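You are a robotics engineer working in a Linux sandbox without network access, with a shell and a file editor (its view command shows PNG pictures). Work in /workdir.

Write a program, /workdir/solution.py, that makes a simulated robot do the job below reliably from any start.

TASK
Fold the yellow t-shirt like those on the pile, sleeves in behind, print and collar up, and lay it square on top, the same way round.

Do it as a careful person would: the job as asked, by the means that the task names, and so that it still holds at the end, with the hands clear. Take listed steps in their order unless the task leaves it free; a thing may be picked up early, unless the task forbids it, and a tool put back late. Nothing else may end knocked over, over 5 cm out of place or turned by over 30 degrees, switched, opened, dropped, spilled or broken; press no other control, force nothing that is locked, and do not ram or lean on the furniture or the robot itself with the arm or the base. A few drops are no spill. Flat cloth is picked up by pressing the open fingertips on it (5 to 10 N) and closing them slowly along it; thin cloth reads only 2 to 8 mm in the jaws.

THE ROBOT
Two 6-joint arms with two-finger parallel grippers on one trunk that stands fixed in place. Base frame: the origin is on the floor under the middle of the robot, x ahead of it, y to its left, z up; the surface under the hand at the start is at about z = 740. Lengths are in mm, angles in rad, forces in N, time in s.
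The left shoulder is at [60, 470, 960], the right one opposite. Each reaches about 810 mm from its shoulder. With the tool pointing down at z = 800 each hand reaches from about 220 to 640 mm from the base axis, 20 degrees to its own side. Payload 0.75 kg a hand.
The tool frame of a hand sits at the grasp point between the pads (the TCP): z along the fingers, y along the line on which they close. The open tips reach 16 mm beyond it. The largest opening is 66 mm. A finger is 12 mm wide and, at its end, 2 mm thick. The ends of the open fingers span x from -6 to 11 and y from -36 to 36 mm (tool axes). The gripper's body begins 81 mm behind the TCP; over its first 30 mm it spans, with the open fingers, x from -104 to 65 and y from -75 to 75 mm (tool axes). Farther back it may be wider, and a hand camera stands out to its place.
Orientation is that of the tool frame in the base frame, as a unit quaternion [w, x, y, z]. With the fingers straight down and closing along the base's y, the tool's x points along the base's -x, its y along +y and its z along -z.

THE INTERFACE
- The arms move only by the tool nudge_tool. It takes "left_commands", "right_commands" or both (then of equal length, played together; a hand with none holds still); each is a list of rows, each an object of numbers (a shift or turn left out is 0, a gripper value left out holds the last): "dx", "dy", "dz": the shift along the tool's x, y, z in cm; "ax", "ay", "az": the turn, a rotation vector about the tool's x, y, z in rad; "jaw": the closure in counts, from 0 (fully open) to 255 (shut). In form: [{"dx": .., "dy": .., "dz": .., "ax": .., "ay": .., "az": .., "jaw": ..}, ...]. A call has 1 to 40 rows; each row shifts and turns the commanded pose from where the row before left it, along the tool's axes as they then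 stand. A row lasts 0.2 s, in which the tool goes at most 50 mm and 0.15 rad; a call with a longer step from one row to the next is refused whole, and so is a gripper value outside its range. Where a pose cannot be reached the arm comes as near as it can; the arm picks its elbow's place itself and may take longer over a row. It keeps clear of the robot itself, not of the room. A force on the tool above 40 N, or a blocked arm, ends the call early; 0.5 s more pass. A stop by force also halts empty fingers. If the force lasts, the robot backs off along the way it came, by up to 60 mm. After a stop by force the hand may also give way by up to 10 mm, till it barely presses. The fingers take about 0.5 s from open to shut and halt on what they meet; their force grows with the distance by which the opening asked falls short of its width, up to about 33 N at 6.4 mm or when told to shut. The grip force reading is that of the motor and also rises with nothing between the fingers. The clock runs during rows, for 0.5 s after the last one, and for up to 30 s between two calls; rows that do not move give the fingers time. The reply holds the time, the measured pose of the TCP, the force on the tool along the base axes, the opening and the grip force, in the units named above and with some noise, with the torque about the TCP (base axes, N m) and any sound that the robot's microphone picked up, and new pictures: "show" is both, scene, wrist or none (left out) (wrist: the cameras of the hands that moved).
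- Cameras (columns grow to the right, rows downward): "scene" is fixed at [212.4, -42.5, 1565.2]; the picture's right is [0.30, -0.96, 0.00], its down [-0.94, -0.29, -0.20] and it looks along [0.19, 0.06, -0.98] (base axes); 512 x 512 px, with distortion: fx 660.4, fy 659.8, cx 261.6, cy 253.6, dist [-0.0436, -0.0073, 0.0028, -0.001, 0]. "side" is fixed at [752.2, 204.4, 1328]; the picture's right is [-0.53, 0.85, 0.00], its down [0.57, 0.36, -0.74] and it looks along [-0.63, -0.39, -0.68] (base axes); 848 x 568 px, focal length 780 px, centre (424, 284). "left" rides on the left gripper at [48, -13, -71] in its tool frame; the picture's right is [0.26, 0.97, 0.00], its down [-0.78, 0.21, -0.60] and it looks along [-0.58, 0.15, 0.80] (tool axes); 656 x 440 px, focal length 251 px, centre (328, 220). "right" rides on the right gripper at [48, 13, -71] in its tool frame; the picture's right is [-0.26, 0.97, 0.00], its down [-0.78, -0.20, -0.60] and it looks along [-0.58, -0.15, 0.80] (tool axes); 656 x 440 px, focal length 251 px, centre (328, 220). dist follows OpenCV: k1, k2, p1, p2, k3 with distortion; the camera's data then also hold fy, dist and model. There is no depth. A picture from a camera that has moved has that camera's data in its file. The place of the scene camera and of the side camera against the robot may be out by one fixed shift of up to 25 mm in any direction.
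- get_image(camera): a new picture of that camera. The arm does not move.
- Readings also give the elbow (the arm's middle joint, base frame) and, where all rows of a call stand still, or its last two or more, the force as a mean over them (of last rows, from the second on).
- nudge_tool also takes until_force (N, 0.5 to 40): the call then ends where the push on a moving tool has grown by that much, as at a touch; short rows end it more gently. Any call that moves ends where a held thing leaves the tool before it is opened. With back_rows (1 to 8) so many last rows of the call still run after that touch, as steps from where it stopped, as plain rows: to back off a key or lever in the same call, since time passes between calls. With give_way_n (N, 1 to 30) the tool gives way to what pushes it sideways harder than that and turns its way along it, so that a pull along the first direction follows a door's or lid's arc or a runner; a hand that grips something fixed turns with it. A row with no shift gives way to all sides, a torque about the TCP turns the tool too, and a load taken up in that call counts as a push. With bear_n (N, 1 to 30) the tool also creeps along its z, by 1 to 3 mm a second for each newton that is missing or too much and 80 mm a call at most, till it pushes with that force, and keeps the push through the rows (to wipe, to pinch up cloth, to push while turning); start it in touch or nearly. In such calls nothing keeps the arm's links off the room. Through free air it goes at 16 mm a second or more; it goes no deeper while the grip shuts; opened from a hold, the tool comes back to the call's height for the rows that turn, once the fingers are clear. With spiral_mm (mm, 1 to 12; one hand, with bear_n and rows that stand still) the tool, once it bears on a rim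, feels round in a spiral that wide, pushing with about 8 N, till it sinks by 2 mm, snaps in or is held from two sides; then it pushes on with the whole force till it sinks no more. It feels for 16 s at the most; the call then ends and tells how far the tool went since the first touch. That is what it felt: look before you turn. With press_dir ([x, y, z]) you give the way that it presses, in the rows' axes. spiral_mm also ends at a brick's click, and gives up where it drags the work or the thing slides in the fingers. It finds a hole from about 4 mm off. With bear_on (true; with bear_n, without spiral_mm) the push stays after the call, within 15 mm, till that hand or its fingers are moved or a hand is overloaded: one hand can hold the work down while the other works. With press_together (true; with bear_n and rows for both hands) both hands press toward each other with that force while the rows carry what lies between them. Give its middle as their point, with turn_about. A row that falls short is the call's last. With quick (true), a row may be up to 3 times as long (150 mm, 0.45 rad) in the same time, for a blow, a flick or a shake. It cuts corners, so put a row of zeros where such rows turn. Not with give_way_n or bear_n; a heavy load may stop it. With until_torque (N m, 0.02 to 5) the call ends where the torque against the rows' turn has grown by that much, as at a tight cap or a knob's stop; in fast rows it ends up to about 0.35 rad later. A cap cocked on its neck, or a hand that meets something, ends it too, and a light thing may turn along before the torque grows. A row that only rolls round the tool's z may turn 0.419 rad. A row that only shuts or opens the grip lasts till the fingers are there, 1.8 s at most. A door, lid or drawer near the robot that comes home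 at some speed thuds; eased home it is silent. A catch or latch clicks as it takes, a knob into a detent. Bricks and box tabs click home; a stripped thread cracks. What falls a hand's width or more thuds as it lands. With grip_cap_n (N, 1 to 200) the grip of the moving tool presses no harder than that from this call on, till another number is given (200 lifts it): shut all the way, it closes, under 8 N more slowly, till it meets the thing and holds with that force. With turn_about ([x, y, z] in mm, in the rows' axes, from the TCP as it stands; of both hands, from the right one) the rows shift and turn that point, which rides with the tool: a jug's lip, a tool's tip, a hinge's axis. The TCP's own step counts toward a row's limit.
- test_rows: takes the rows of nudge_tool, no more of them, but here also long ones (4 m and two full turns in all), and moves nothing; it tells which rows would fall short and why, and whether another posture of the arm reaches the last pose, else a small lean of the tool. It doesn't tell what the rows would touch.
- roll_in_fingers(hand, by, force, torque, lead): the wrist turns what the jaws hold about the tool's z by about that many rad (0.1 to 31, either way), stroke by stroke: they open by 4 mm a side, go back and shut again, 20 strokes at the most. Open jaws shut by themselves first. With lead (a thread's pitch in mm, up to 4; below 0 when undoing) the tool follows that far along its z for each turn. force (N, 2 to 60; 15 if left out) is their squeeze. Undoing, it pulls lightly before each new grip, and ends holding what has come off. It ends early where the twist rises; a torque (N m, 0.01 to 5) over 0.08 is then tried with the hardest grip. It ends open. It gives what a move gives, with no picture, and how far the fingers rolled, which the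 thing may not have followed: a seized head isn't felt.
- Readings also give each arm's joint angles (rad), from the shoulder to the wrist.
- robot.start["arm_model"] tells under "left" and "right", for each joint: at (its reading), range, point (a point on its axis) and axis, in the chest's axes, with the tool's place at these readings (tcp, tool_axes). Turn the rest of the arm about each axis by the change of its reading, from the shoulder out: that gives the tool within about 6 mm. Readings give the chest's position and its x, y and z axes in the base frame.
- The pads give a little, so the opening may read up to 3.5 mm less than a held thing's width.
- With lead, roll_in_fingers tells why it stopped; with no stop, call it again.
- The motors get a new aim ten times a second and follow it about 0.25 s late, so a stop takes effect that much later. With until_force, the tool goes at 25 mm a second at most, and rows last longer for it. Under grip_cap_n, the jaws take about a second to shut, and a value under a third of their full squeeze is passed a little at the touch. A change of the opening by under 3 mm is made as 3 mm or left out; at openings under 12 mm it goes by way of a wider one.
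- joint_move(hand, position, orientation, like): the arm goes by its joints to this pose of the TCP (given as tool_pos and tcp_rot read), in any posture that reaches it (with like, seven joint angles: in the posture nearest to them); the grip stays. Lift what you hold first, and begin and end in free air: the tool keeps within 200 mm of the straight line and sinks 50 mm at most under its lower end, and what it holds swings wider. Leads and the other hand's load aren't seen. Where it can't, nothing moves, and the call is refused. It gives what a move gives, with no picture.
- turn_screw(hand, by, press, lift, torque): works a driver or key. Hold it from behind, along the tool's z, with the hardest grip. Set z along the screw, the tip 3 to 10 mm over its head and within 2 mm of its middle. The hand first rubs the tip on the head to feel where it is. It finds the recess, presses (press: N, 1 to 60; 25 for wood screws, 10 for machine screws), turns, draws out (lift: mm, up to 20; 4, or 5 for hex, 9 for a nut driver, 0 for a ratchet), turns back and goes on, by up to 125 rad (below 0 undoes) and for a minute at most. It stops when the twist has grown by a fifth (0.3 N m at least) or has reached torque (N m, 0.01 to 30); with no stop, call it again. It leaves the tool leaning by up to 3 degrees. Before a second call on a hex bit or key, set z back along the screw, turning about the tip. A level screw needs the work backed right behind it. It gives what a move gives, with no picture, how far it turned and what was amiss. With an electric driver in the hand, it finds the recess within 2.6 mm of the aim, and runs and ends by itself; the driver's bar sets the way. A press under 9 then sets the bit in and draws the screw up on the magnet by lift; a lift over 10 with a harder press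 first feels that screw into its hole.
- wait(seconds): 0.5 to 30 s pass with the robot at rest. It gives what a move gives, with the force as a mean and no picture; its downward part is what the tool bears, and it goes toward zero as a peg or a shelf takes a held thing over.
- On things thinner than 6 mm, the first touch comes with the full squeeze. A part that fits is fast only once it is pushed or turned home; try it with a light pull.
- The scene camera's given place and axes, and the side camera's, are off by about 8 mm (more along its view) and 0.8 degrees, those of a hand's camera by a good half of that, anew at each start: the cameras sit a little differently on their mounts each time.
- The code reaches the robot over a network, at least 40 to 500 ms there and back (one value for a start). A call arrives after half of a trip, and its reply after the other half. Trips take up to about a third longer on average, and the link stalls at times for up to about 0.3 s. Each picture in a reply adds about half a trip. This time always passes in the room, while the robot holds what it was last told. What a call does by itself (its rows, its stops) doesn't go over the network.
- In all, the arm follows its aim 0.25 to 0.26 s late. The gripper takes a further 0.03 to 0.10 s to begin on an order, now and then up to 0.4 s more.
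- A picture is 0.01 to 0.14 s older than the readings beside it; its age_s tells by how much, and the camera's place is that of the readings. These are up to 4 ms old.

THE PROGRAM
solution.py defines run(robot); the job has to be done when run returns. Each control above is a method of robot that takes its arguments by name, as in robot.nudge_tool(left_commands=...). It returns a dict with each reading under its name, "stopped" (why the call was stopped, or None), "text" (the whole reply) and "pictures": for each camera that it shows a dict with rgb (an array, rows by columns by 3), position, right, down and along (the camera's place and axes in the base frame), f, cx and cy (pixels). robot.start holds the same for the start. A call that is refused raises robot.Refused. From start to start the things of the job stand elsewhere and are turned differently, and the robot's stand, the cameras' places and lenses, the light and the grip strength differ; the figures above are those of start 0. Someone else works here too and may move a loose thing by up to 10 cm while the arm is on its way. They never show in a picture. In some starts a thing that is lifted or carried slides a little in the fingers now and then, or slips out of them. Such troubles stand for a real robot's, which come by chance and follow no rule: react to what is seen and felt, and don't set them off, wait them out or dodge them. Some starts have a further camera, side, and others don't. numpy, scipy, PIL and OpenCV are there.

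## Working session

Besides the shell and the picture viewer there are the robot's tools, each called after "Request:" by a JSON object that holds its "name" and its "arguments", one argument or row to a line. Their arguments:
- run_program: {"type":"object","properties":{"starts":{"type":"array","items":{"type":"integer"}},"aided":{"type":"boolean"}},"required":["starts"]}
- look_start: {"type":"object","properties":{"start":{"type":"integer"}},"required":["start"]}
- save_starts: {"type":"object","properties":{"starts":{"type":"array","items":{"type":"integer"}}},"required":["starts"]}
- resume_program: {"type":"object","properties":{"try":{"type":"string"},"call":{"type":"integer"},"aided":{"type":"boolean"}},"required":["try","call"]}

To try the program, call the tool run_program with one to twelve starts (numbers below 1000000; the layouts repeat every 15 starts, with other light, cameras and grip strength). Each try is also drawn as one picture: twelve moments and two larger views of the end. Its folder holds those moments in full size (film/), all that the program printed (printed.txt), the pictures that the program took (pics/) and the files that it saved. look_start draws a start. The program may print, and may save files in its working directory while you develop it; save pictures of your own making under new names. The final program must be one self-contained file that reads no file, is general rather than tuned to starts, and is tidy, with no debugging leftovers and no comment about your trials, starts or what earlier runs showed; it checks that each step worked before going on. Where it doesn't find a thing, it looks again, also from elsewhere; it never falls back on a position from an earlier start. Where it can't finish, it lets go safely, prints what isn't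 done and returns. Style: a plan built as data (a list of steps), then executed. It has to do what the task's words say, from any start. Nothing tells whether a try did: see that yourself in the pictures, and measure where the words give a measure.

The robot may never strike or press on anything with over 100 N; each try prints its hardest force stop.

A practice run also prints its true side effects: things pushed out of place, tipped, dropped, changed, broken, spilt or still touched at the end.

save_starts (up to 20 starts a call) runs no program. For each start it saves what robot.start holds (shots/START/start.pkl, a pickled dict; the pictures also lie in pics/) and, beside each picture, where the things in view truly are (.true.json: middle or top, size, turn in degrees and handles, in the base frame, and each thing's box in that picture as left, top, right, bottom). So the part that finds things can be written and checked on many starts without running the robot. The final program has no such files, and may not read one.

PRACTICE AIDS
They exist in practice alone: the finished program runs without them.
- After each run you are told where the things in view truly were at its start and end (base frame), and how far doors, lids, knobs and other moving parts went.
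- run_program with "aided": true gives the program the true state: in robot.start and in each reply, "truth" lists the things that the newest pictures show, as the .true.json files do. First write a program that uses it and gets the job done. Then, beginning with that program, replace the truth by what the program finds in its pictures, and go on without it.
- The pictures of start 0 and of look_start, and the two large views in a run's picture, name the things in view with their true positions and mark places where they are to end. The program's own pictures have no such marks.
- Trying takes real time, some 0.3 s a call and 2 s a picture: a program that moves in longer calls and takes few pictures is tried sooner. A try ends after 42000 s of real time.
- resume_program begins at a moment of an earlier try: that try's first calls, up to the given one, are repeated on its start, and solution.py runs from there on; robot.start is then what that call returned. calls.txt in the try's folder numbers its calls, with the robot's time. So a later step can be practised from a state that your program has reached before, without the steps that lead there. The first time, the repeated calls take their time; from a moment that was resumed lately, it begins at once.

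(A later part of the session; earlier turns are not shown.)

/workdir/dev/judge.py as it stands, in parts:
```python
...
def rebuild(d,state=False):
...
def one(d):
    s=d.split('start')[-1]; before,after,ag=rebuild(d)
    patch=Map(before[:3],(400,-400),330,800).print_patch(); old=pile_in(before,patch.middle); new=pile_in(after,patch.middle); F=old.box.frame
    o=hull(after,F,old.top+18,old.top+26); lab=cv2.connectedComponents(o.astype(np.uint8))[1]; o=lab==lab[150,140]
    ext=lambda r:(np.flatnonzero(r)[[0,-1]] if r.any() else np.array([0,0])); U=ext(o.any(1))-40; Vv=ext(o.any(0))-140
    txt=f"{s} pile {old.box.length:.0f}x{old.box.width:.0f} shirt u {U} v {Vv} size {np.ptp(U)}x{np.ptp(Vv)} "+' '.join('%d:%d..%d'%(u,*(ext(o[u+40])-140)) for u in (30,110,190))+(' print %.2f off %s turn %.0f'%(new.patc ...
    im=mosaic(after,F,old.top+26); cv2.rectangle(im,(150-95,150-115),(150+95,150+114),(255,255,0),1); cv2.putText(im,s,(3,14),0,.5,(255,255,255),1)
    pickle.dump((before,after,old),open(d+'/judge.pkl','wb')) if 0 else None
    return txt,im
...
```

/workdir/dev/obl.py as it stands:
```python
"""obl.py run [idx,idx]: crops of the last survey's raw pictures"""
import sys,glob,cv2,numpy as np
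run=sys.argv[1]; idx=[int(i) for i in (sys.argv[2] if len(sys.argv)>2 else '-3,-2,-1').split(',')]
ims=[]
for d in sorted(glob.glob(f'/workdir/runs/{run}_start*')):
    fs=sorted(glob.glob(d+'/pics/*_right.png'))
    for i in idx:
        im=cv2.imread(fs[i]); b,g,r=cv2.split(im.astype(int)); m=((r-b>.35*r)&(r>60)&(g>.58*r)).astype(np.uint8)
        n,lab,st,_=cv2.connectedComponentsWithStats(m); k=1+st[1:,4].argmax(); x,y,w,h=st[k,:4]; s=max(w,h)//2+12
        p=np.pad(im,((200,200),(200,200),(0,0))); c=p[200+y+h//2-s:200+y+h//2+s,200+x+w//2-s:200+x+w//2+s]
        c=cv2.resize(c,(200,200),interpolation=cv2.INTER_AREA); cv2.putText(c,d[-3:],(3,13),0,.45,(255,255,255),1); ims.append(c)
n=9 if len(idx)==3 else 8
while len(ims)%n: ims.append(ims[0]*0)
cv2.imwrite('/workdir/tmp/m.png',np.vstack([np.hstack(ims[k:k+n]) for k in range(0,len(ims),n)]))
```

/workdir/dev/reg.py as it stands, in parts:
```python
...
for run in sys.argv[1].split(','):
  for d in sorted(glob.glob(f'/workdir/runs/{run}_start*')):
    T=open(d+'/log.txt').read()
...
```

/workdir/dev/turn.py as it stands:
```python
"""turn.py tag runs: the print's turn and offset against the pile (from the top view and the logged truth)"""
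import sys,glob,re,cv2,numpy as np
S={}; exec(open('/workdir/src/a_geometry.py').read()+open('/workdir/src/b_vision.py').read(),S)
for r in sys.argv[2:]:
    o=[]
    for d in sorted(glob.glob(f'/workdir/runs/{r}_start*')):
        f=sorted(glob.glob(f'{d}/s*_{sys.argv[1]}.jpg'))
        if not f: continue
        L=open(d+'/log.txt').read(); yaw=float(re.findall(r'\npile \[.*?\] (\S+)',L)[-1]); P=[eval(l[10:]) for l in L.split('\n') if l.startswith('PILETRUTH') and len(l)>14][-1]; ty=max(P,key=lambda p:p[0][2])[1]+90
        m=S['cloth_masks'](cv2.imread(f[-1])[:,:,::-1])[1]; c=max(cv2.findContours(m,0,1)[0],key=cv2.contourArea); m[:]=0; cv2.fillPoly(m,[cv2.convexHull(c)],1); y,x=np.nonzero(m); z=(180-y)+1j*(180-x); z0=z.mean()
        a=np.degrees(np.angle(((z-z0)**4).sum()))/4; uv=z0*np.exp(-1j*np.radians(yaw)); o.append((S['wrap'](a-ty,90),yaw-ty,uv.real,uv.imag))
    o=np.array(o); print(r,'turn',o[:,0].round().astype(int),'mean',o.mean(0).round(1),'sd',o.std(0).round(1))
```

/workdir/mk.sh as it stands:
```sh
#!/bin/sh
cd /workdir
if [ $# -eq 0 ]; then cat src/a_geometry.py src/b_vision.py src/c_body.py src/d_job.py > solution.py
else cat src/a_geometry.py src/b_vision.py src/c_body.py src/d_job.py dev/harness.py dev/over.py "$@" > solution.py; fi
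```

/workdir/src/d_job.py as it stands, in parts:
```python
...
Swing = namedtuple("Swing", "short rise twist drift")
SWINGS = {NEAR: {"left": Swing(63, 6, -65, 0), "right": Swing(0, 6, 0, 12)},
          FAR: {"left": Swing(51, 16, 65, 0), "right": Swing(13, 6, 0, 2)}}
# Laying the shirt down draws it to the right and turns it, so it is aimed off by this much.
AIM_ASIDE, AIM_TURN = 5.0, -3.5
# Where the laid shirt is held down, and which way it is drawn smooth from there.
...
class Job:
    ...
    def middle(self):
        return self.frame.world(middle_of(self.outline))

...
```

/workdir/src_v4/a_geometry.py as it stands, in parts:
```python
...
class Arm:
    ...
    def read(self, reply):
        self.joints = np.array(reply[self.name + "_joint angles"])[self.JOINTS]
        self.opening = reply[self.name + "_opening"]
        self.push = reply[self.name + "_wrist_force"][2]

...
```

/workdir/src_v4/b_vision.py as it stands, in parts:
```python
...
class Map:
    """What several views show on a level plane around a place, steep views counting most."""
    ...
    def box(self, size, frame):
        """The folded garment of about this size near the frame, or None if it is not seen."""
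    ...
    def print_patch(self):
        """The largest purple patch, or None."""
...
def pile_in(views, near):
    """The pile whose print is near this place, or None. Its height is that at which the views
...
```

View /workdir/tmp/m.png

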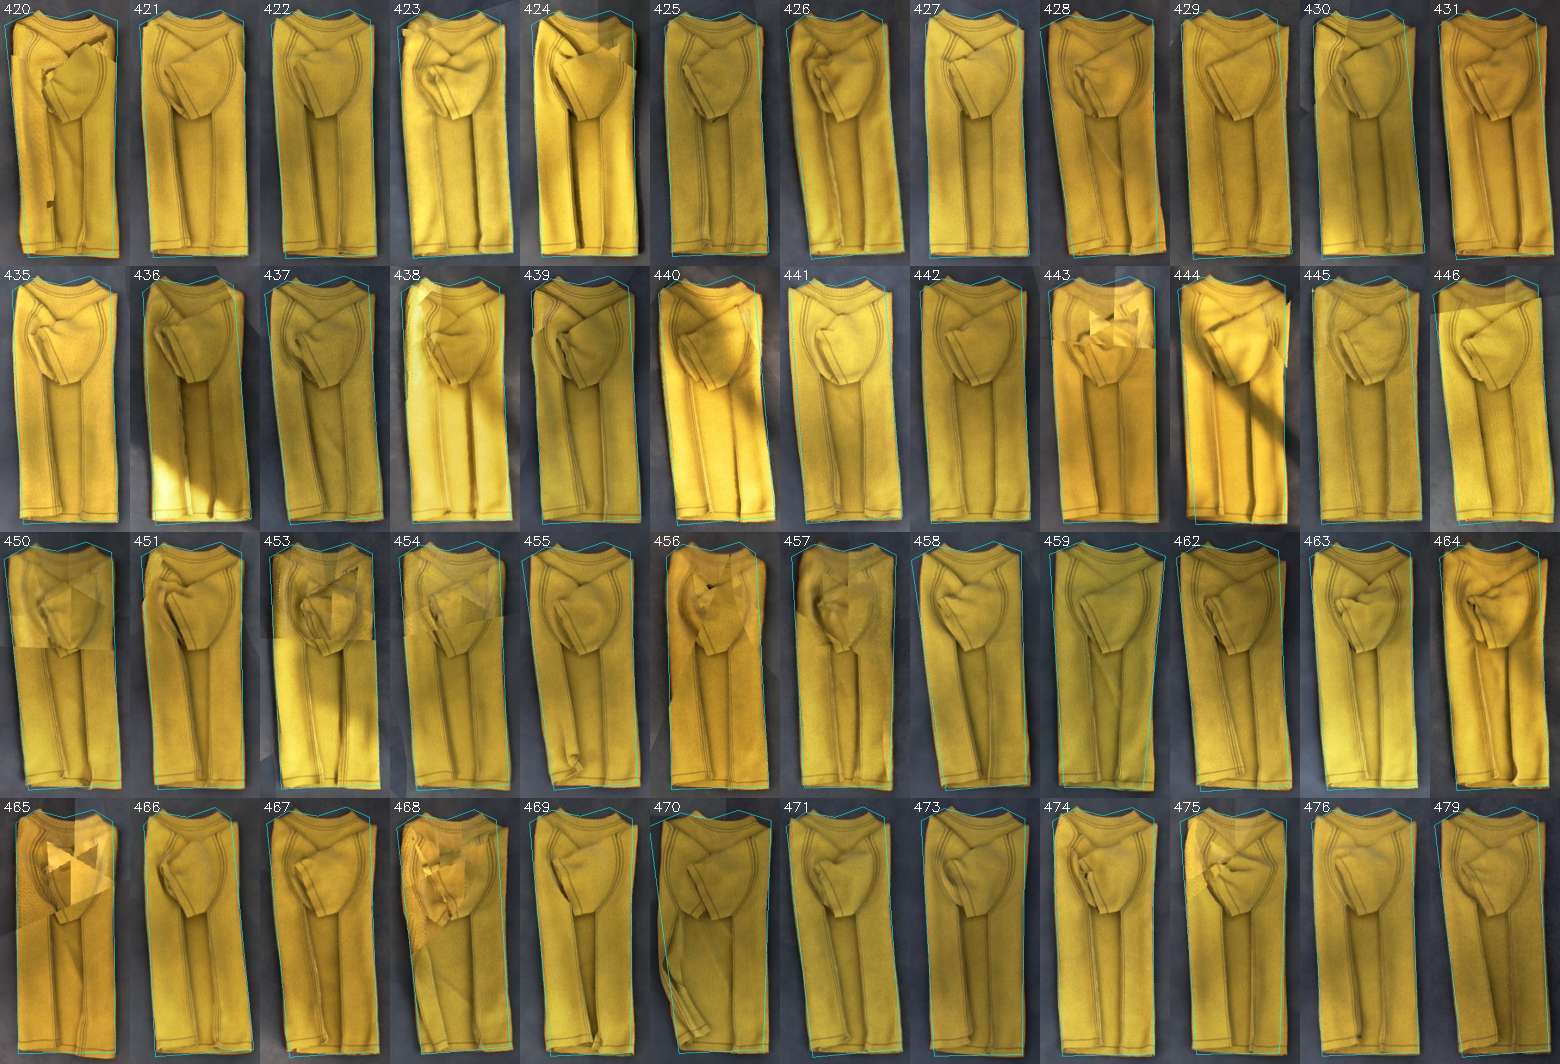

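```bash
cd /workdir && for r in 030 031 032 033 034 035 037 038; do d=$(ls -d runs/${r}_start* | head -1); echo $r $(ls -d runs/${r}_start* | wc -l) $(grep -h "^SWINGS" $d/solution.py); done; python3 - <<'E'
import cv2,numpy as np,glob
ims=[]
for d in ['runs/042_start468','runs/042_start470','runs/042_start465','runs/041_start455']+[d for run in ('031','032','033','034','035','037','038') for d in sorted(glob.glob(f'runs/{run}_start*'))]:
    f=sorted(glob.glob(d+'/s*_foldA.jpg'))
    if not f: continue
    im=cv2.imread(f[-1]); H,W=im.shape[:2]; im=cv2.resize(im[int(.40*H):int(.68*H),int(.15*W):int(.87*W)],(200,78),interpolation=cv2.INTER_AREA); cv2.putText(im,d[-3:],(3,11),0,.4,(255,255,255),1); ims.append(im)
while len(ims)%8: ims.append(ims[0]*0)
cv2.imwrite('tmp/m.png',np.vstack([np.hstack(ims[k:k+8]) for k in range(0,len(ims),8)])); print(len(ims))
E
```

```text
030 1 SWINGS = {NEAR: {"left": Swing(63, 6, -65), "right": Swing(13, 6, 0)},
031 12 SWINGS = {NEAR: {"left": Swing(63, 6, -65, 0), "right": Swing(13, 6, 0, 10)},
032 12 SWINGS = {NEAR: {"left": Swing(63, 6, -65, 0), "right": Swing(13, 6, 0, 10)},
033 12 SWINGS = {NEAR: {"left": Swing(63, 6, -65, 0), "right": Swing(13, 6, 0, 10)},
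034 12 SWINGS = {NEAR: {"left": Swing(63, 6, -65, 0), "right": Swing(13, 6, 0, 10)},
035 12 SWINGS = {NEAR: {"left": Swing(63, 6, -65, 0), "right": Swing(13, 6, 0, 10)},
037 1 SWINGS = {NEAR: {"left": Swing(63, 6, -65, 0), "right": Swing(13, 6, 0, 10)},
038 1 SWINGS = {NEAR: {"left": Swing(63, 6, -65, 0), "right": Swing(13, 6, 0, 10)},
64
```

View /workdir/tmp/m.png

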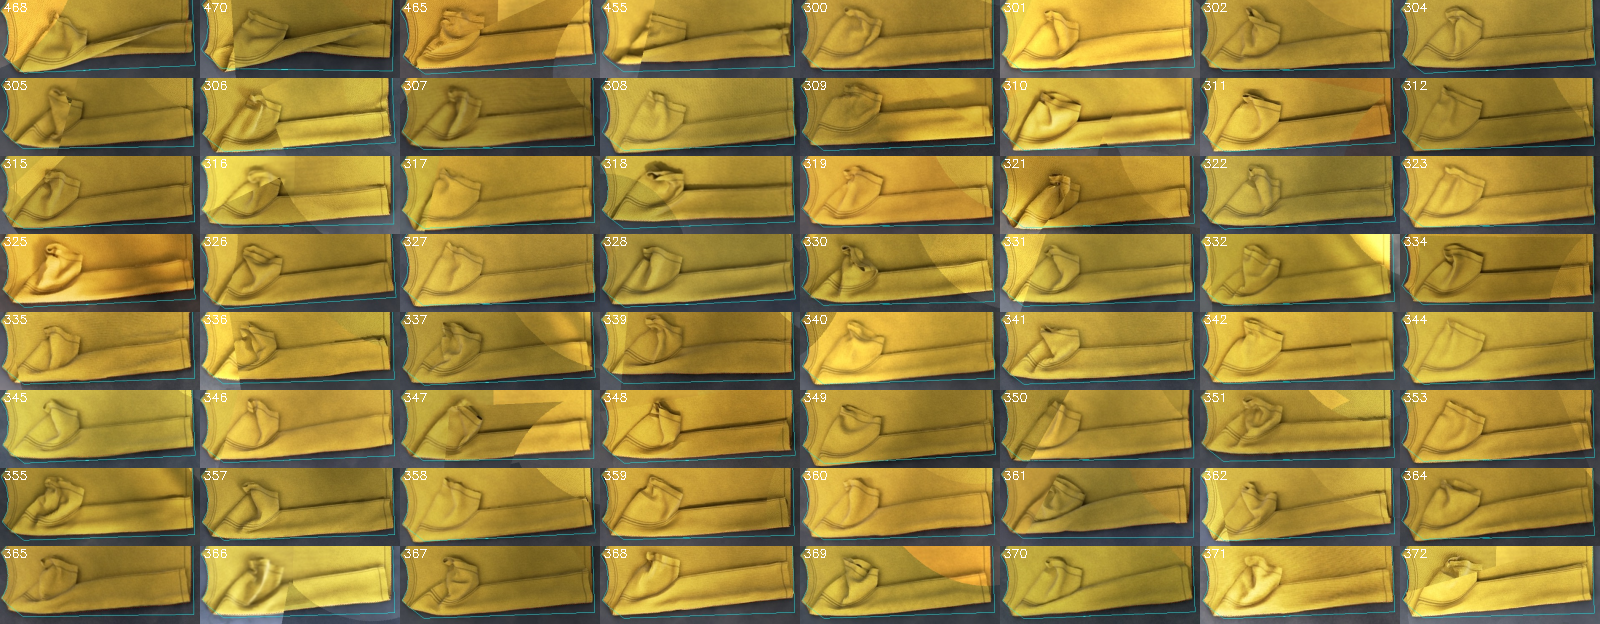

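```bash
cd /workdir && for s in 468 470 467 465; do echo $s; sed -n '/STEP foldA/,/STEP slid/p' runs/042_start$s/log.txt | grep -E "local|pinch|follow" | sed -E 's/t=[0-9]+ w=[0-9]+ //; s/>move>g//; s/Fz[-0-9.]+//g; s/ +/ /g' | cut -c1-170; done
```

```text
468
foldA local [13.6 -0.2] 2.6
foldA local [13.5 15.9] -0.8
#97 grab>pinch>g l [261.5 192.1 743.8 -53.8 -6.5 17.9] e[ 4.9 -4.2 7. ] o2.4 | r [356.4 -98.4 743.9 90.2 5.4 0.4] e[4.7 3.7 7. ] o2.3
#98 follow l [319.5 199.1 815.9 -69.6 -12.4 17.9] e[-1.1 1.7 -1.3] o2.3 | r [ 389.5 -103.9 783.5 90.3 -6.2 0.9] e[ 0.6 0.6 -1.2] o2.2
#99 follow l [ 452.9 193.2 832.1 -102.1 -11.5 12. ] e[-1.8 -0.6 4.7] o2.2 | r [ 465.8 -106. 793.2 90. -8.3 9.9] e[-1.9 0.1 -1.6] o2.2
#100 follow l [ 519.8 195.8 750.6 -118.4 -8.2 5.6] e[ 0.3 -1.3 5.6] o2.3 | r [ 507.1 -104.6 752.2 90.2 -11.5 17.5] e[-0.4 3.3 0.7] o2.2
#101 follow l [ 521.5 194.5 749.7 -118.4 -7.8 5.3] e[ 4.1 -3.3 5.5] o2.3 | r [ 507. -104.4 750.9 90.2 -11.4 17.6] e[1. 6.7 1.6] o2.2
470
foldA local [ 6.2 -3.8] 3.7
foldA local [14.7 7.4] 0.8
#95 grab>pinch>g l [264.8 195.1 742.7 -55.3 -6.1 17.8] e[ 4.8 -6.7 7. ] o1.9 | r [ 350.9 -104.8 741.1 89. 5.4 -0.5] e[2.2 1.4 7. ] o1.9
#96 follow l [324.1 197. 817.6 -71.3 -12.1 17. ] e[ 0. -2.8 1.5] o1.9 | r [ 382.9 -110.4 781.9 89.3 -5.9 0.3] e[-3. -0.1 0.1] o1.9
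#97 follow l [ 454.7 188.1 826.5 -104. -9.4 10.9] e[-2.2 -3.8 2.9] o1.7 | r [ 463.7 -114.1 790.5 89.1 -10.8 7.6] e[-1.5 3.1 -0.1] o1.9
#98 follow l [ 523.9 184.4 749.7 -120.4 -6.2 4.9] e[ 0.8 -6.6 3.9] o1.7 | r [ 498.6 -121.7 747.2 88.9 -14.5 15.6] e[-2.4 2.8 0. ] o1.9
#99 follow l [ 522.5 186. 744.9 -120.3 -6.1 4.8] e[ 2.5 -7.8 -0. ] o1.7 | r [ 499.4 -121.1 747.2 89.2 -14.5 15.6] e[-2.5 3.1 0.2] o1.9
467
foldA local [ 5.5 -2.4] 3.1
foldA local [14.7 6.7] 0.3
#94 grab>pinch>g l [262.3 202.6 743.4 -55.7 -6. 17.8] e[ 6. -5. 7.] o2.6 | r [ 349.6 -100.7 743.6 88.4 5.2 0.1] e[4.4 1.7 7. ] o2.0
#95 follow l [322.3 205. 817. -71.8 -12.3 17.4] e[ 1.9 -1. 0.3] o2.4 | r [ 381.6 -109.5 784.3 88.4 -6.1 0.8] e[-0.8 -3.1 -0.1] o1.9
#96 follow l [ 452.1 194.7 828.5 -104.3 -11.1 12.3] e[-0.4 -3.9 3.1] o2.6 | r [ 458.7 -111. 792.8 88.7 -10.4 8. ] e[-3.1 -1.4 -0.6] o1.9
#97 follow l [ 520.1 194.9 749.8 -120.6 -8.1 6.2] e[ 1.2 -4.9 3.5] o2.4 | r [ 497.3 -113.5 751.7 88.9 -14.4 15.4] e[-4.1 1.7 1.5] o2.0
#98 follow l [ 520.3 194.7 748. -120.6 -7.9 6.1] e[ 3. -6. 2.1] o2.4 | r [ 499.2 -114.2 751.1 88.7 -14.2 15.5] e[-3.1 4.1 3. ] o2.0
465
foldA local [9.9 4. ] 0.8
foldA local [7.5 9.3] -0.4
#94 grab>pinch>g l [263.3 200.1 742.2 -55.3 -6. 17.9] e[ 4.3 -6.7 7. ] o3.2 | r [ 354.3 -104.4 743. 90.5 5.3 0.2] e[2.6 4.5 7. ] o2.3
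#95 follow l [322.1 205.1 814.8 -71.4 -12.2 17.1] e[-1. -2.7 -0.7] o2.6 | r [ 387.1 -111.1 782.8 90.6 -6.4 0.6] e[-1.8 0.2 -0.9] o2.0
#96 follow l [ 456.2 201.5 825.8 -103.9 -12.7 12.1] e[-0.3 -4.5 0.4] o2.6 | r [ 465.2 -109.2 792.8 90.2 -9.5 8.9] e[-2.8 2.5 -0.9] o2.0
#97 follow l [ 520. 202.4 748.8 -120.3 -10.5 6.3] e[ 0.2 -6.4 1. ] o2.6 | r [ 501.9 -113.3 749.1 90.4 -13. 15.4] e[-4.3 3.1 -0.8] o2.0
#98 follow l [ 520.5 201.6 746.5 -120.4 -10.2 6. ] e[ 1.2 -9.1 -0.8] o2.6 | r [ 504.1 -113. 748.8 90.5 -13. 15.5] e[-3.7 4. -1.1] o2.0
```

```bash
cd /workdir && for r in 035 040 041 042; do d=$(ls -d runs/${r}_start* | head -1); echo $r $(grep -h "^AIM_" $d/solution.py) $(grep -h "fold = Grip" $d/solution.py); done; python3 dev/turn.py mid 035 040 041 042; sed -i "s/wrap(new.box.frame.yaw-F.yaw)) if new/wrap(new.patch.turn-old.patch.turn,90)) if new/" dev/judge.py; OMP_NUM_THREADS=1 timeout 500 python3 dev/judge.py 043,044 | awk '{printf "%s:%s ", $1, $NF; s+=$NF} END {print s/NR}'
```

```text
035 AIM_OFF = (26, 7) # laying it down draws the shirt back and to the right, so it is aimed off by this much fold = Grip(packet.frame.world((0, -7)), packet.frame.yaw, 6, OPEN, 10, -90, scoop=24)
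040 AIM_OFF, AIM_TURN = (22, 7), -3 fold = Grip(packet.frame.world((0, -7)), packet.frame.yaw, 6, OPEN, 10, -90, scoop=24)
041 AIM_ASIDE, AIM_TURN = 5.0, -2.0 fold = Grip(packet.frame.world((0, -4)), packet.frame.yaw, 6, OPEN, 10, -90, scoop=24)
042 AIM_ASIDE, AIM_TURN = 5.0, -2.0 fold = Grip(packet.frame.world((0, -4)), packet.frame.yaw, 6, OPEN, 10, -90, scoop=24)
035 turn [ 4 10  5  0 -5  8  8  4  5  4  6] mean [  4.5   1.1 -26.2  -0.5] sd [4.  0.7 6.8 6.2]
040 turn [-4  7  1 -2  4 -3 -5  5  6 -3  2  3] mean [  0.8   1.  -37.8   2. ] sd [4.  0.8 7.7 5.1]
041 turn [11  3  0  0  5 -1  6  4  3  7  3 -1] mean [  3.4   0.8 -27.   -0.1] sd [3.6 0.7 5.8 6.8]
042 turn [ 1  4  5 -1  4  1 -1  2 -1  5  3  4] mean [  2.2   1.  -25.7  -0.8] sd [2.2 0.8 5.3 4.5]
480:-0 481:0 482:8 483:2 484:2 485:-1 486:-0 487:-1 488:-1 489:2 490:1 491:-0 492:5 493:3 494:-9 507:4 508:1 509:-4 513:0 515:-6 516:-5 518:-8 519:-4 520:-2 -0.541667
```

```bash
cd /workdir && sed -i 's/"right": Swing(0, 6, 0, 12)/"right": Swing(13, 6, 0, 10)/; s/AIM_ASIDE, AIM_TURN = 5.0, -3.5/AIM_ASIDE, AIM_TURN = 6.0, -3.0/' src/d_job.py && ./mk.sh && diff tmp/clean_b.py solution.py; cp solution.py tmp/clean_c.py
```

```text
794c794
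< SWINGS = {NEAR: {"left": Swing(63, 6, -65, 0), "right": Swing(0, 6, 0, 12)},
---
> SWINGS = {NEAR: {"left": Swing(63, 6, -65, 0), "right": Swing(13, 6, 0, 10)},
797c797
< AIM_ASIDE, AIM_TURN = 5.0, -3.5
---
> AIM_ASIDE, AIM_TURN = 6.0, -3.0
```

Request:
{"name": "run_program", "arguments": {
  "starts": [525,526,527,528,529,530,531,533,534,535,537,539]
}}

```text
start 525: the program ran to its end; ended at 456 s after 331 calls; force stops 0; side effects: none; picture: runs/045_start525/film.png
truly, at the start (base frame, mm): yellow t-shirt middle [450.0, 47.0, 742.0], its own corners (two of the hem, then the upper outer ends) [[217.0, -118.0, 742.0], [220.0, 215.0, 742.0], [567.0, 298.0, 743.0], [563.0, -207.0, 743.0]], the middle of its top edge [653.0, 45.0, 742.0], 100% lying open; folded yellow t-shirt middle [393.0, -441.0, 792.0], turned -79.0 degrees; folded yellow t-shirt middle [405.0, -435.0, 771.0], turned -78.0 degrees; folded yellow t-shirt middle [398.0, -431.0, 750.0], turned -81.0 degrees
truly, at the end (base frame, mm): yellow t-shirt middle [382.0, -440.0, 815.0], its own corners (two of the hem, then the upper outer ends) [[474.0, -375.0, 807.0], [492.0, -440.0, 812.0], [395.0, -393.0, 817.0], [411.0, -470.0, 812.0]], the middle of its top edge [487.0, -403.0, 821.0], 27% lying open; folded yellow t-shirt middle [393.0, -441.0, 792.0], turned -79.0 degrees; folded yellow t-shirt middle [405.0, -435.0, 771.0], turned -78.0 degrees; folded yellow t-shirt middle [398.0, -431.0, 750.0], turned -81.0 degrees

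start 526: the program ran to its end; ended at 480 s after 341 calls; force stops 0; side effects: none; picture: runs/045_start526/film.png
truly, at the start (base frame, mm): yellow t-shirt middle [427.0, -38.0, 742.0], its own corners (two of the hem, then the upper outer ends) [[200.0, -210.0, 742.0], [192.0, 123.0, 742.0], [536.0, 217.0, 743.0], [548.0, -287.0, 743.0]], the middle of its top edge [630.0, -33.0, 742.0], 100% lying open; folded yellow t-shirt middle [373.0, -454.0, 792.0], turned -113.0 degrees; folded yellow t-shirt middle [380.0, -459.0, 771.0], turned -112.0 degrees; folded yellow t-shirt middle [376.0, -449.0, 750.0], turned -114.0 degrees
truly, at the end (base frame, mm): yellow t-shirt middle [367.0, -437.0, 816.0], its own corners (two of the hem, then the upper outer ends) [[472.0, -442.0, 809.0], [441.0, -515.0, 807.0], [400.0, -426.0, 823.0], [368.0, -488.0, 815.0]], the middle of its top edge [460.0, -474.0, 805.0], 26% lying open; folded yellow t-shirt middle [373.0, -454.0, 792.0], turned -113.0 degrees; folded yellow t-shirt middle [380.0, -459.0, 771.0], turned -112.0 degrees; folded yellow t-shirt middle [376.0, -449.0, 750.0], turned -114.0 degrees

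start 527: the program ran to its end; ended at 558 s after 333 calls; force stops 0; side effects: none; picture: runs/045_start527/film.png
truly, at the start (base frame, mm): yellow t-shirt middle [441.0, -34.0, 742.0], its own corners (two of the hem, then the upper outer ends) [[199.0, -184.0, 742.0], [221.0, 148.0, 742.0], [573.0, 210.0, 743.0], [538.0, -293.0, 743.0]], the middle of its top edge [643.0, -47.0, 742.0], 100% lying open; folded yellow t-shirt middle [368.0, -488.0, 792.0], turned -88.0 degrees; folded yellow t-shirt middle [380.0, -488.0, 771.0], turned -87.0 degrees; folded yellow t-shirt middle [373.0, -484.0, 750.0], turned -89.0 degrees
truly, at the end (base frame, mm): yellow t-shirt middle [364.0, -488.0, 816.0], its own corners (two of the hem, then the upper outer ends) [[467.0, -462.0, 810.0], [475.0, -522.0, 817.0], [389.0, -448.0, 827.0], [388.0, -528.0, 812.0]], the middle of its top edge [470.0, -494.0, 807.0], 26% lying open; folded yellow t-shirt middle [367.0, -488.0, 792.0], turned -88.0 degrees; folded yellow t-shirt middle [380.0, -488.0, 771.0], turned -87.0 degrees; folded yellow t-shirt middle [373.0, -484.0, 750.0], turned -89.0 degrees

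start 528: the program ran to its end; ended at 491 s after 328 calls; force stops 0; side effects: none; picture: runs/045_start528/film.png
truly, at the start (base frame, mm): yellow t-shirt middle [462.0, 154.0, 742.0], its own corners (two of the hem, then the upper outer ends) [[279.0, -65.0, 742.0], [196.0, 257.0, 742.0], [510.0, 426.0, 743.0], [636.0, -62.0, 743.0]], the middle of its top edge [658.0, 204.0, 742.0], 100% lying open; folded yellow t-shirt middle [412.0, -341.0, 792.0], turned -100.0 degrees; folded yellow t-shirt middle [421.0, -351.0, 771.0], turned -99.0 degrees; folded yellow t-shirt middle [416.0, -345.0, 750.0], turned -101.0 degrees
truly, at the end (base frame, mm): yellow t-shirt middle [397.0, -337.0, 815.0], its own corners (two of the hem, then the upper outer ends) [[527.0, -301.0, 807.0], [487.0, -442.0, 813.0], [426.0, -305.0, 818.0], [401.0, -386.0, 810.0]], the middle of its top edge [497.0, -367.0, 805.0], 28% lying open; folded yellow t-shirt middle [412.0, -341.0, 792.0], turned -100.0 degrees; folded yellow t-shirt middle [421.0, -351.0, 771.0], turned -99.0 degrees; folded yellow t-shirt middle [416.0, -345.0, 750.0], turned -101.0 degrees

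start 529: the program ran to its end; ended at 606 s after 358 calls; force stops 0; side effects: none; picture: runs/045_start529/film.png
truly, at the start (base frame, mm): yellow t-shirt middle [470.0, 106.0, 742.0], its own corners (two of the hem, then the upper outer ends) [[233.0, -53.0, 742.0], [244.0, 280.0, 742.0], [593.0, 354.0, 743.0], [576.0, -150.0, 743.0]], the middle of its top edge [673.0, 99.0, 742.0], 100% lying open; folded yellow t-shirt middle [351.0, -304.0, 792.0], turned -88.0 degrees; folded yellow t-shirt middle [364.0, -303.0, 771.0], turned -87.0 degrees; folded yellow t-shirt middle [357.0, -300.0, 750.0], turned -89.0 degrees
truly, at the end (base frame, mm): yellow t-shirt middle [334.0, -302.0, 815.0], its own corners (two of the hem, then the upper outer ends) [[447.0, -249.0, 808.0], [435.0, -333.0, 813.0], [362.0, -264.0, 824.0], [360.0, -341.0, 818.0]], the middle of its top edge [438.0, -309.0, 805.0], 28% lying open; folded yellow t-shirt middle [351.0, -304.0, 792.0], turned -88.0 degrees; folded yellow t-shirt middle [364.0, -303.0, 771.0], turned -87.0 degrees; folded yellow t-shirt middle [357.0, -300.0, 750.0], turned -89.0 degrees
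Broke off the step 'fold the far side and sleeve in': the cloth slipped out of the fingers.

start 530: the program ran to its end; ended at 494 s after 332 calls; force stops 0; side effects: none; picture: runs/045_start530/film.png
truly, at the start (base frame, mm): yellow t-shirt middle [414.0, -38.0, 742.0], its own corners (two of the hem, then the upper outer ends) [[180.0, -201.0, 742.0], [185.0, 132.0, 742.0], [533.0, 212.0, 743.0], [525.0, -292.0, 743.0]], the middle of its top edge [617.0, -41.0, 742.0], 100% lying open; folded yellow t-shirt middle [323.0, -475.0, 792.0], turned -89.0 degrees; folded yellow t-shirt middle [336.0, -475.0, 771.0], turned -88.0 degrees; folded yellow t-shirt middle [328.0, -472.0, 750.0], turned -90.0 degrees
truly, at the end (base frame, mm): yellow t-shirt middle [314.0, -472.0, 816.0], its own corners (two of the hem, then the upper outer ends) [[419.0, -423.0, 807.0], [416.0, -526.0, 814.0], [347.0, -437.0, 817.0], [341.0, -512.0, 812.0]], the middle of its top edge [426.0, -474.0, 804.0], 28% lying open; folded yellow t-shirt middle [323.0, -475.0, 792.0], turned -89.0 degrees; folded yellow t-shirt middle [336.0, -475.0, 771.0], turned -88.0 degrees; folded yellow t-shirt middle [328.0, -472.0, 750.0], turned -90.0 degrees

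start 531: the program ran to its end; ended at 516 s after 343 calls; force stops 0; side effects: none; picture: runs/045_start531/film.png
truly, at the start (base frame, mm): yellow t-shirt middle [427.0, -68.0, 742.0], its own corners (two of the hem, then the upper outer ends) [[196.0, -235.0, 742.0], [195.0, 98.0, 742.0], [542.0, 184.0, 743.0], [542.0, -320.0, 743.0]], the middle of its top edge [630.0, -68.0, 742.0], 100% lying open; folded yellow t-shirt middle [437.0, -528.0, 792.0], turned -115.0 degrees; folded yellow t-shirt middle [443.0, -531.0, 771.0], turned -114.0 degrees; folded yellow t-shirt middle [440.0, -522.0, 750.0], turned -117.0 degrees
truly, at the end (base frame, mm): yellow t-shirt middle [430.0, -533.0, 815.0], its own corners (two of the hem, then the upper outer ends) [[529.0, -548.0, 810.0], [491.0, -607.0, 806.0], [473.0, -519.0, 823.0], [431.0, -581.0, 819.0]], the middle of its top edge [529.0, -594.0, 804.0], 29% lying open; folded yellow t-shirt middle [436.0, -528.0, 792.0], turned -115.0 degrees; folded yellow t-shirt middle [443.0, -531.0, 771.0], turned -114.0 degrees; folded yellow t-shirt middle [440.0, -522.0, 750.0], turned -117.0 degrees

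start 533: the program ran to its end; ended at 454 s after 336 calls; force stops 0; side effects: none; picture: runs/045_start533/film.png
truly, at the start (base frame, mm): yellow t-shirt middle [439.0, 106.0, 742.0], its own corners (two of the hem, then the upper outer ends) [[205.0, -57.0, 742.0], [211.0, 276.0, 742.0], [559.0, 356.0, 743.0], [549.0, -149.0, 743.0]], the middle of its top edge [642.0, 102.0, 742.0], 100% lying open; folded yellow t-shirt middle [465.0, -332.0, 792.0], turned -69.0 degrees; folded yellow t-shirt middle [476.0, -333.0, 771.0], turned -68.0 degrees; folded yellow t-shirt middle [469.0, -328.0, 750.0], turned -70.0 degrees
truly, at the end (base frame, mm): yellow t-shirt middle [452.0, -337.0, 816.0], its own corners (two of the hem, then the upper outer ends) [[542.0, -277.0, 810.0], [550.0, -366.0, 805.0], [459.0, -280.0, 822.0], [485.0, -368.0, 810.0]], the middle of its top edge [558.0, -301.0, 808.0], 27% lying open; folded yellow t-shirt middle [465.0, -333.0, 792.0], turned -69.0 degrees; folded yellow t-shirt middle [476.0, -333.0, 771.0], turned -68.0 degrees; folded yellow t-shirt middle [469.0, -328.0, 750.0], turned -70.0 degrees

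start 534: the program ran to its end; ended at 494 s after 334 calls; force stops 0; side effects: none; picture: runs/045_start534/film.png
truly, at the start (base frame, mm): yellow t-shirt middle [429.0, 23.0, 742.0], its own corners (two of the hem, then the upper outer ends) [[181.0, -117.0, 742.0], [217.0, 214.0, 742.0], [569.0, 261.0, 742.0], [515.0, -240.0, 743.0]], the middle of its top edge [631.0, 1.0, 742.0], 100% lying open; folded yellow t-shirt middle [339.0, -400.0, 792.0], turned -69.0 degrees; folded yellow t-shirt middle [350.0, -401.0, 771.0], turned -68.0 degrees; folded yellow t-shirt middle [342.0, -396.0, 750.0], turned -70.0 degrees
truly, at the end (base frame, mm): yellow t-shirt middle [338.0, -401.0, 815.0], its own corners (two of the hem, then the upper outer ends) [[430.0, -322.0, 808.0], [434.0, -391.0, 811.0], [362.0, -367.0, 830.0], [373.0, -433.0, 812.0]], the middle of its top edge [430.0, -369.0, 804.0], 28% lying open; folded yellow t-shirt middle [339.0, -400.0, 792.0], turned -69.0 degrees; folded yellow t-shirt middle [350.0, -401.0, 771.0], turned -68.0 degrees; folded yellow t-shirt middle [342.0, -396.0, 750.0], turned -70.0 degrees

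start 535: the program ran to its end; ended at 494 s after 346 calls; force stops 0; side effects: none; picture: runs/045_start535/film.png
truly, at the start (base frame, mm): yellow t-shirt middle [447.0, 139.0, 742.0], its own corners (two of the hem, then the upper outer ends) [[228.0, -43.0, 742.0], [204.0, 289.0, 742.0], [544.0, 399.0, 743.0], [580.0, -104.0, 743.0]], the middle of its top edge [649.0, 154.0, 742.0], 100% lying open; folded yellow t-shirt middle [399.0, -294.0, 792.0], turned -95.0 degrees; folded yellow t-shirt middle [409.0, -300.0, 771.0], turned -94.0 degrees; folded yellow t-shirt middle [403.0, -296.0, 750.0], turned -96.0 degrees
truly, at the end (base frame, mm): yellow t-shirt middle [397.0, -297.0, 815.0], its own corners (two of the hem, then the upper outer ends) [[520.0, -241.0, 804.0], [505.0, -382.0, 812.0], [427.0, -274.0, 823.0], [411.0, -344.0, 810.0]], the middle of its top edge [504.0, -310.0, 804.0], 28% lying open; folded yellow t-shirt middle [399.0, -294.0, 792.0], turned -95.0 degrees; folded yellow t-shirt middle [409.0, -300.0, 771.0], turned -94.0 degrees; folded yellow t-shirt middle [403.0, -296.0, 750.0], turned -96.0 degrees

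start 537: the program ran to its end; ended at 486 s after 335 calls; force stops 0; side effects: none; picture: runs/045_start537/film.png
truly, at the start (base frame, mm): yellow t-shirt middle [437.0, 91.0, 742.0], its own corners (two of the hem, then the upper outer ends) [[192.0, -55.0, 742.0], [222.0, 277.0, 742.0], [574.0, 331.0, 743.0], [525.0, -169.0, 742.0]], the middle of its top edge [639.0, 72.0, 742.0], 100% lying open; folded yellow t-shirt middle [352.0, -350.0, 792.0], turned -84.0 degrees; folded yellow t-shirt middle [365.0, -345.0, 771.0], turned -83.0 degrees; folded yellow t-shirt middle [358.0, -342.0, 750.0], turned -86.0 degrees
truly, at the end (base frame, mm): yellow t-shirt middle [343.0, -358.0, 817.0], its own corners (two of the hem, then the upper outer ends) [[430.0, -347.0, 813.0], [408.0, -407.0, 804.0], [371.0, -317.0, 825.0], [369.0, -393.0, 819.0]], the middle of its top edge [462.0, -371.0, 819.0], 26% lying open; folded yellow t-shirt middle [352.0, -350.0, 792.0], turned -84.0 degrees; folded yellow t-shirt middle [365.0, -345.0, 771.0], turned -83.0 degrees; folded yellow t-shirt middle [358.0, -342.0, 750.0], turned -86.0 degrees

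start 539: the program ran to its end; ended at 483 s after 332 calls; force stops 0; side effects: none; picture: runs/045_start539/film.png
truly, at the start (base frame, mm): yellow t-shirt middle [462.0, 153.0, 742.0], its own corners (two of the hem, then the upper outer ends) [[276.0, -63.0, 742.0], [198.0, 261.0, 742.0], [515.0, 425.0, 743.0], [632.0, -65.0, 743.0]], the middle of its top edge [659.0, 201.0, 742.0], 100% lying open; folded yellow t-shirt middle [461.0, -300.0, 792.0], turned -97.0 degrees; folded yellow t-shirt middle [471.0, -308.0, 771.0], turned -96.0 degrees; folded yellow t-shirt middle [465.0, -303.0, 750.0], turned -99.0 degrees
truly, at the end (base frame, mm): yellow t-shirt middle [453.0, -299.0, 816.0], its own corners (two of the hem, then the upper outer ends) [[557.0, -273.0, 808.0], [543.0, -353.0, 807.0], [469.0, -266.0, 824.0], [465.0, -348.0, 815.0]], the middle of its top edge [563.0, -304.0, 814.0], 27% lying open; folded yellow t-shirt middle [461.0, -300.0, 792.0], turned -97.0 degrees; folded yellow t-shirt middle [471.0, -308.0, 771.0], turned -96.0 degrees; folded yellow t-shirt middle [465.0, -303.0, 750.0], turned -99.0 degrees
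```

```bash
cd /workdir && OMP_NUM_THREADS=1 timeout 570 python3 dev/judge.py 045
```

```text
525 pile 221x178 shirt u [ -1 224] v [-99  99] size 225x198 30:-97..94 110:-88..99 190:-84..88 print 0.98 off [4.6 1.9] turn 6
526 pile 220x182 shirt u [-16 188] v [-97  88] size 204x185 30:-97..86 110:-92..83 190:-140..-140 print 0.91 off [-14.5   3.6] turn 5
527 pile 222x180 shirt u [  8 228] v [-95  96] size 220x191 30:-92..95 110:-95..92 190:-88..81 print 0.97 off [14.7 -4.9] turn -2
528 pile 222x180 shirt u [ -6 216] v [-101  103] size 222x204 30:-94..102 110:-97..92 190:-99..86 print 0.99 off [-4.1 -5.4] turn -4
529 pile 221x179 shirt u [ -6 214] v [-98  98] size 220x196 30:-92..95 110:-97..95 190:-92..88 print 1.00 off [-0.1 -7.2] turn -3
530 pile 221x179 shirt u [ -1 227] v [-99 112] size 228x211 30:-91..111 110:-94..95 190:-94..97 print 0.97 off [ 9.7 -0.8] turn -5
531 pile 223x180 shirt u [  1 229] v [-112   92] size 228x204 30:-101..91 110:-106..84 190:-111..77 print 1.12 off [ 17.9 -11.7] turn -5
533 pile 222x179 shirt u [ -5 222] v [-94  97] size 227x191 30:-91..95 110:-91..89 190:-93..77 print 0.93 off [8.6 3.1] turn -1
534 pile 221x179 shirt u [  5 232] v [-99  99] size 227x198 30:-91..99 110:-98..96 190:-95..84 print 0.97 off [18.5 -0.5] turn -3
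535 pile 223x183 shirt u [ 17 238] v [-91  82] size 221x173 30:-66..75 110:-88..79 190:-89..80 print 0.79 off [ 28.6 -15.7] turn -1
537 pile 224x180 shirt u [ -3 229] v [-100   93] size 232x193 30:-96..93 110:-97..85 190:-95..81 print 0.96 off [ 17.6 -14.2] turn -7
539 pile 221x181 shirt u [  4 221] v [-106   92] size 217x198 30:-106..88 110:-96..90 190:-86..77 print 1.01 off [15.5 -8.2] turn 3
```

View /workdir/tmp/m.png

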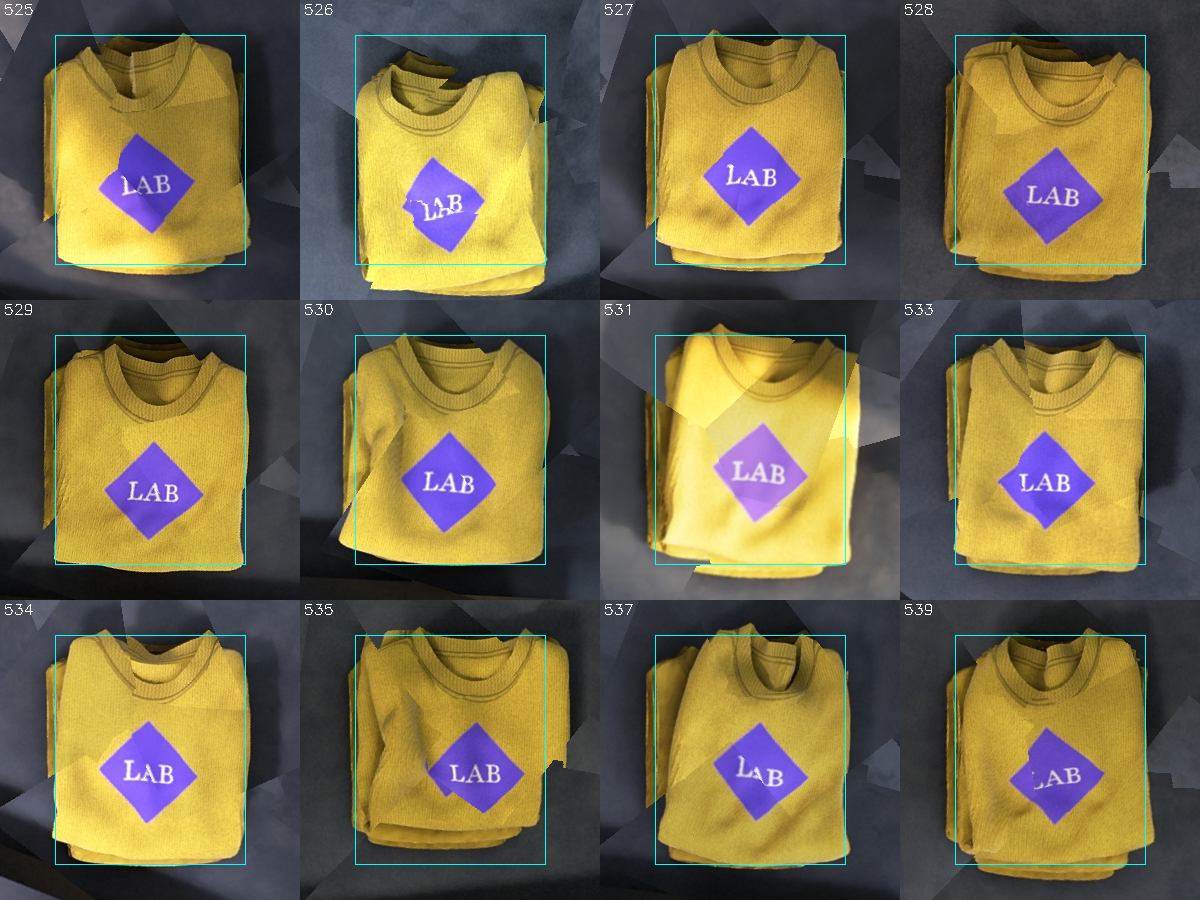

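```bash
cd /workdir && python3 dev/obl.py 045 -3,-2,-1
```

```text
(no output)
```

View /workdir/tmp/m.png

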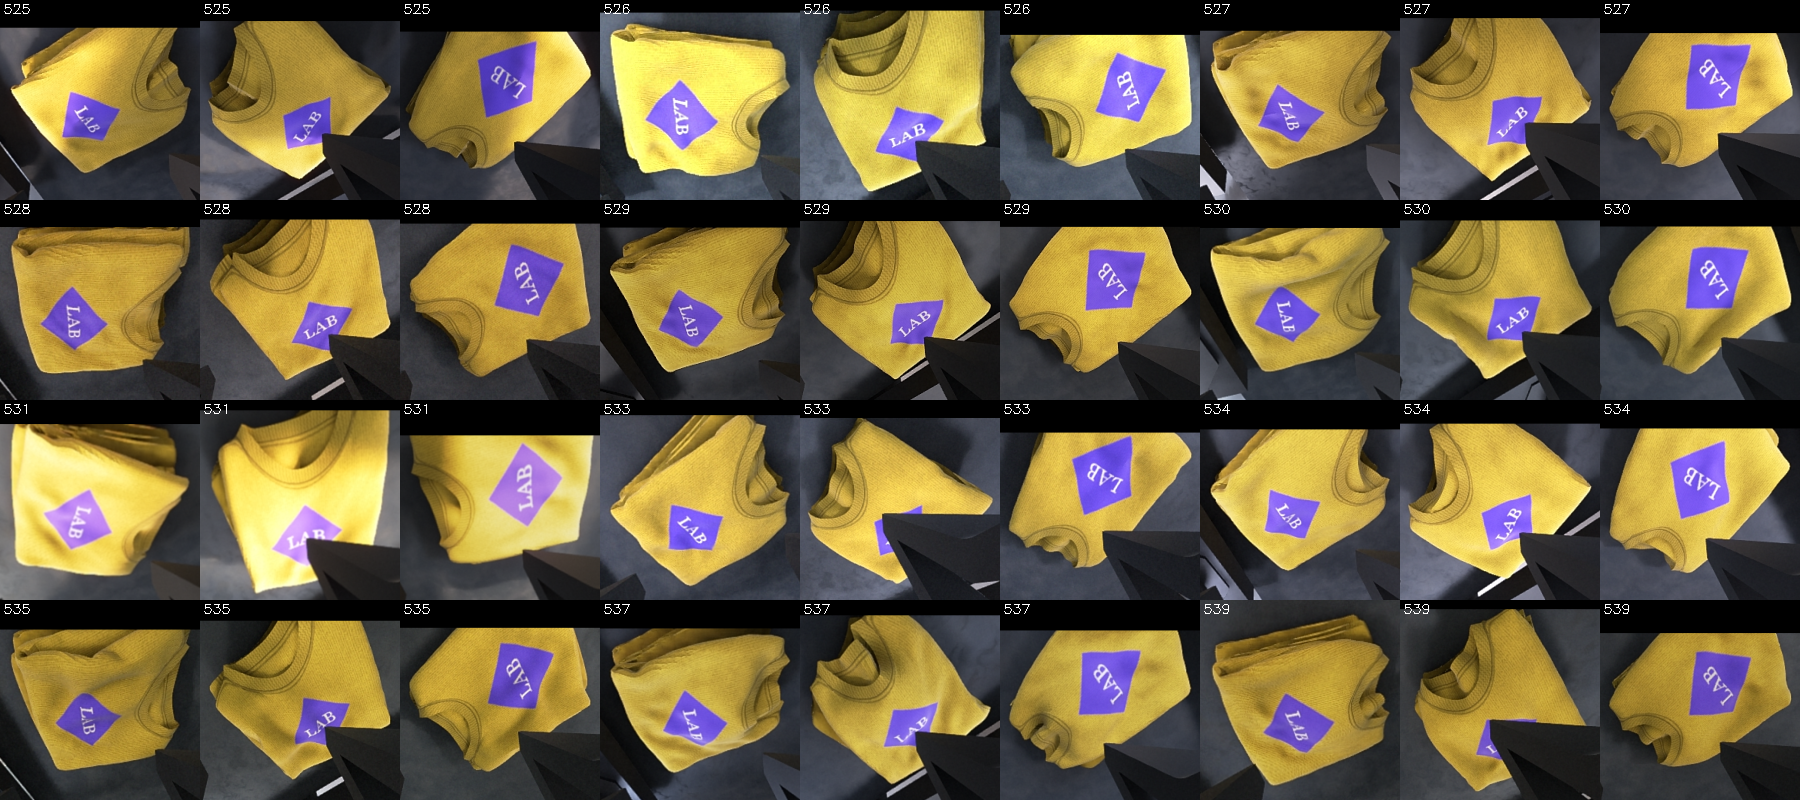

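```bash
cd /workdir && cat > dev/chk.py <<'E'
import sys
exec(open('/workdir/dev/judge.py').read().split("if __name__=='__main__':\n    from")[0])
PILE={0:(393,-441),1:(373,-454),2:(368,-488),3:(412,-341),4:(351,-304),5:(323,-475),6:(437,-528),7:(334,-373),8:(465,-332),9:(339,-400),10:(399,-294),11:(421,-396),12:(352,-350),13:(359,-326),14:(461,-300)}
def one(d):
    s=int(d.split('start')[-1]); before,after,ag=rebuild(d)
    patch=Map(before[:3],(400,-400),330,800).print_patch(); old=pile_in(before,patch.middle); new=pile_in(after,patch.middle)
    a=before[0].arm
    return f"{s} ag {ag:.2f} pile err {(old.box.middle()-PILE[s%15]).round()} top {old.top} new {new.top} off {np.degrees(a.offsets).round(1)} mount {before[0].mount.round(1)} f {before[0].focal[0]:.0f}"
from multiprocessing import Pool
cv2.setNumThreads(1)
ds=[d for r in sys.argv[1].split(',') for d in sorted(glob.glob(f'/workdir/runs/{r}_start*'))]
with Pool(2) as p: print('\n'.join(p.map(one,ds)))
E
OMP_NUM_THREADS=1 timeout 570 python3 dev/chk.py 045
```

```text
525 ag 0.98 pile err [-6.  1.] top 795 new 825 off [ 0.4  0.6 -1.  -0.8  2.2 -1.4] mount [-2.  -1.3  2.3  0.1 -0.1 -0.1] f 251
526 ag 0.98 pile err [6. 5.] top 798 new 831 off [-0.1 -0.  -0.7  1.4 -0.9  0.5] mount [ 0.7  2.3 -8.  -0.   0.1  0.1] f 251
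527 ag 0.99 pile err [-1. -2.] top 795 new 825 off [-1.4 -0.2  0.1  2.6 -0.5  2.7] mount [ 1.6  1.2  7.9 -0.2  0.1  0.2] f 251
528 ag 0.99 pile err [3. 6.] top 798 new 822 off [-1.  -0.9  0.5  4.  -1.8  2.3] mount [ 0.3  2.9 -9.8 -0.2  0.1  0.2] f 251
529 ag 0.99 pile err [3. 1.] top 795 new 822 off [-0.1 -0.1 -0.   0.6 -1.2 -1.1] mount [ 1.3 -3.1  0.4  0.   0.2  0.1] f 251
530 ag 0.99 pile err [-2. -0.] top 795 new 822 off [ 0.7  0.5 -0.6 -2.   0.9  2.1] mount [ 3.8  1.   0.3  0.1 -0.1  0. ] f 251
531 ag 0.98 pile err [-3. -0.] top 795 new 825 off [-0.2 -0.4  0.1 -0.3  0.7 -0.4] mount [ 3.2  0.5 -4.1 -0.3  0.2  0.1] f 251
533 ag 0.97 pile err [-2.  4.] top 795 new 825 off [-0.9 -0.  -0.4  3.1  0.5  0.6] mount [ 1.4  4.9 -1.6 -0.2  0.1  0.1] f 251
534 ag 0.99 pile err [6. 5.] top 795 new 825 off [ 1.6  0.1 -0.3 -2.4 -2.  -1. ] mount [ 2.5  2.  -1.8 -0.1 -0.1 -0.1] f 251
535 ag 0.98 pile err [-5. -1.] top 795 new 825 off [-1.4 -0.5  0.5  2.5  1.4  0.9] mount [ 2.9  3.5 -3.3 -0.2  0.1  0.1] f 251
537 ag 0.97 pile err [1. 3.] top 795 new 834 off [ 1.2  0.2 -0.5 -2.3 -0.8 -0.3] mount [ 2.7  3.6 -8.1 -0.2  0.2  0.1] f 251
539 ag 0.99 pile err [-1. -2.] top 795 new 828 off [ 0.4 -0.   0.2 -2.   0.1 -0.7] mount [-2.9  1.8 -2.7  0.1 -0.1 -0.1] f 251
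```

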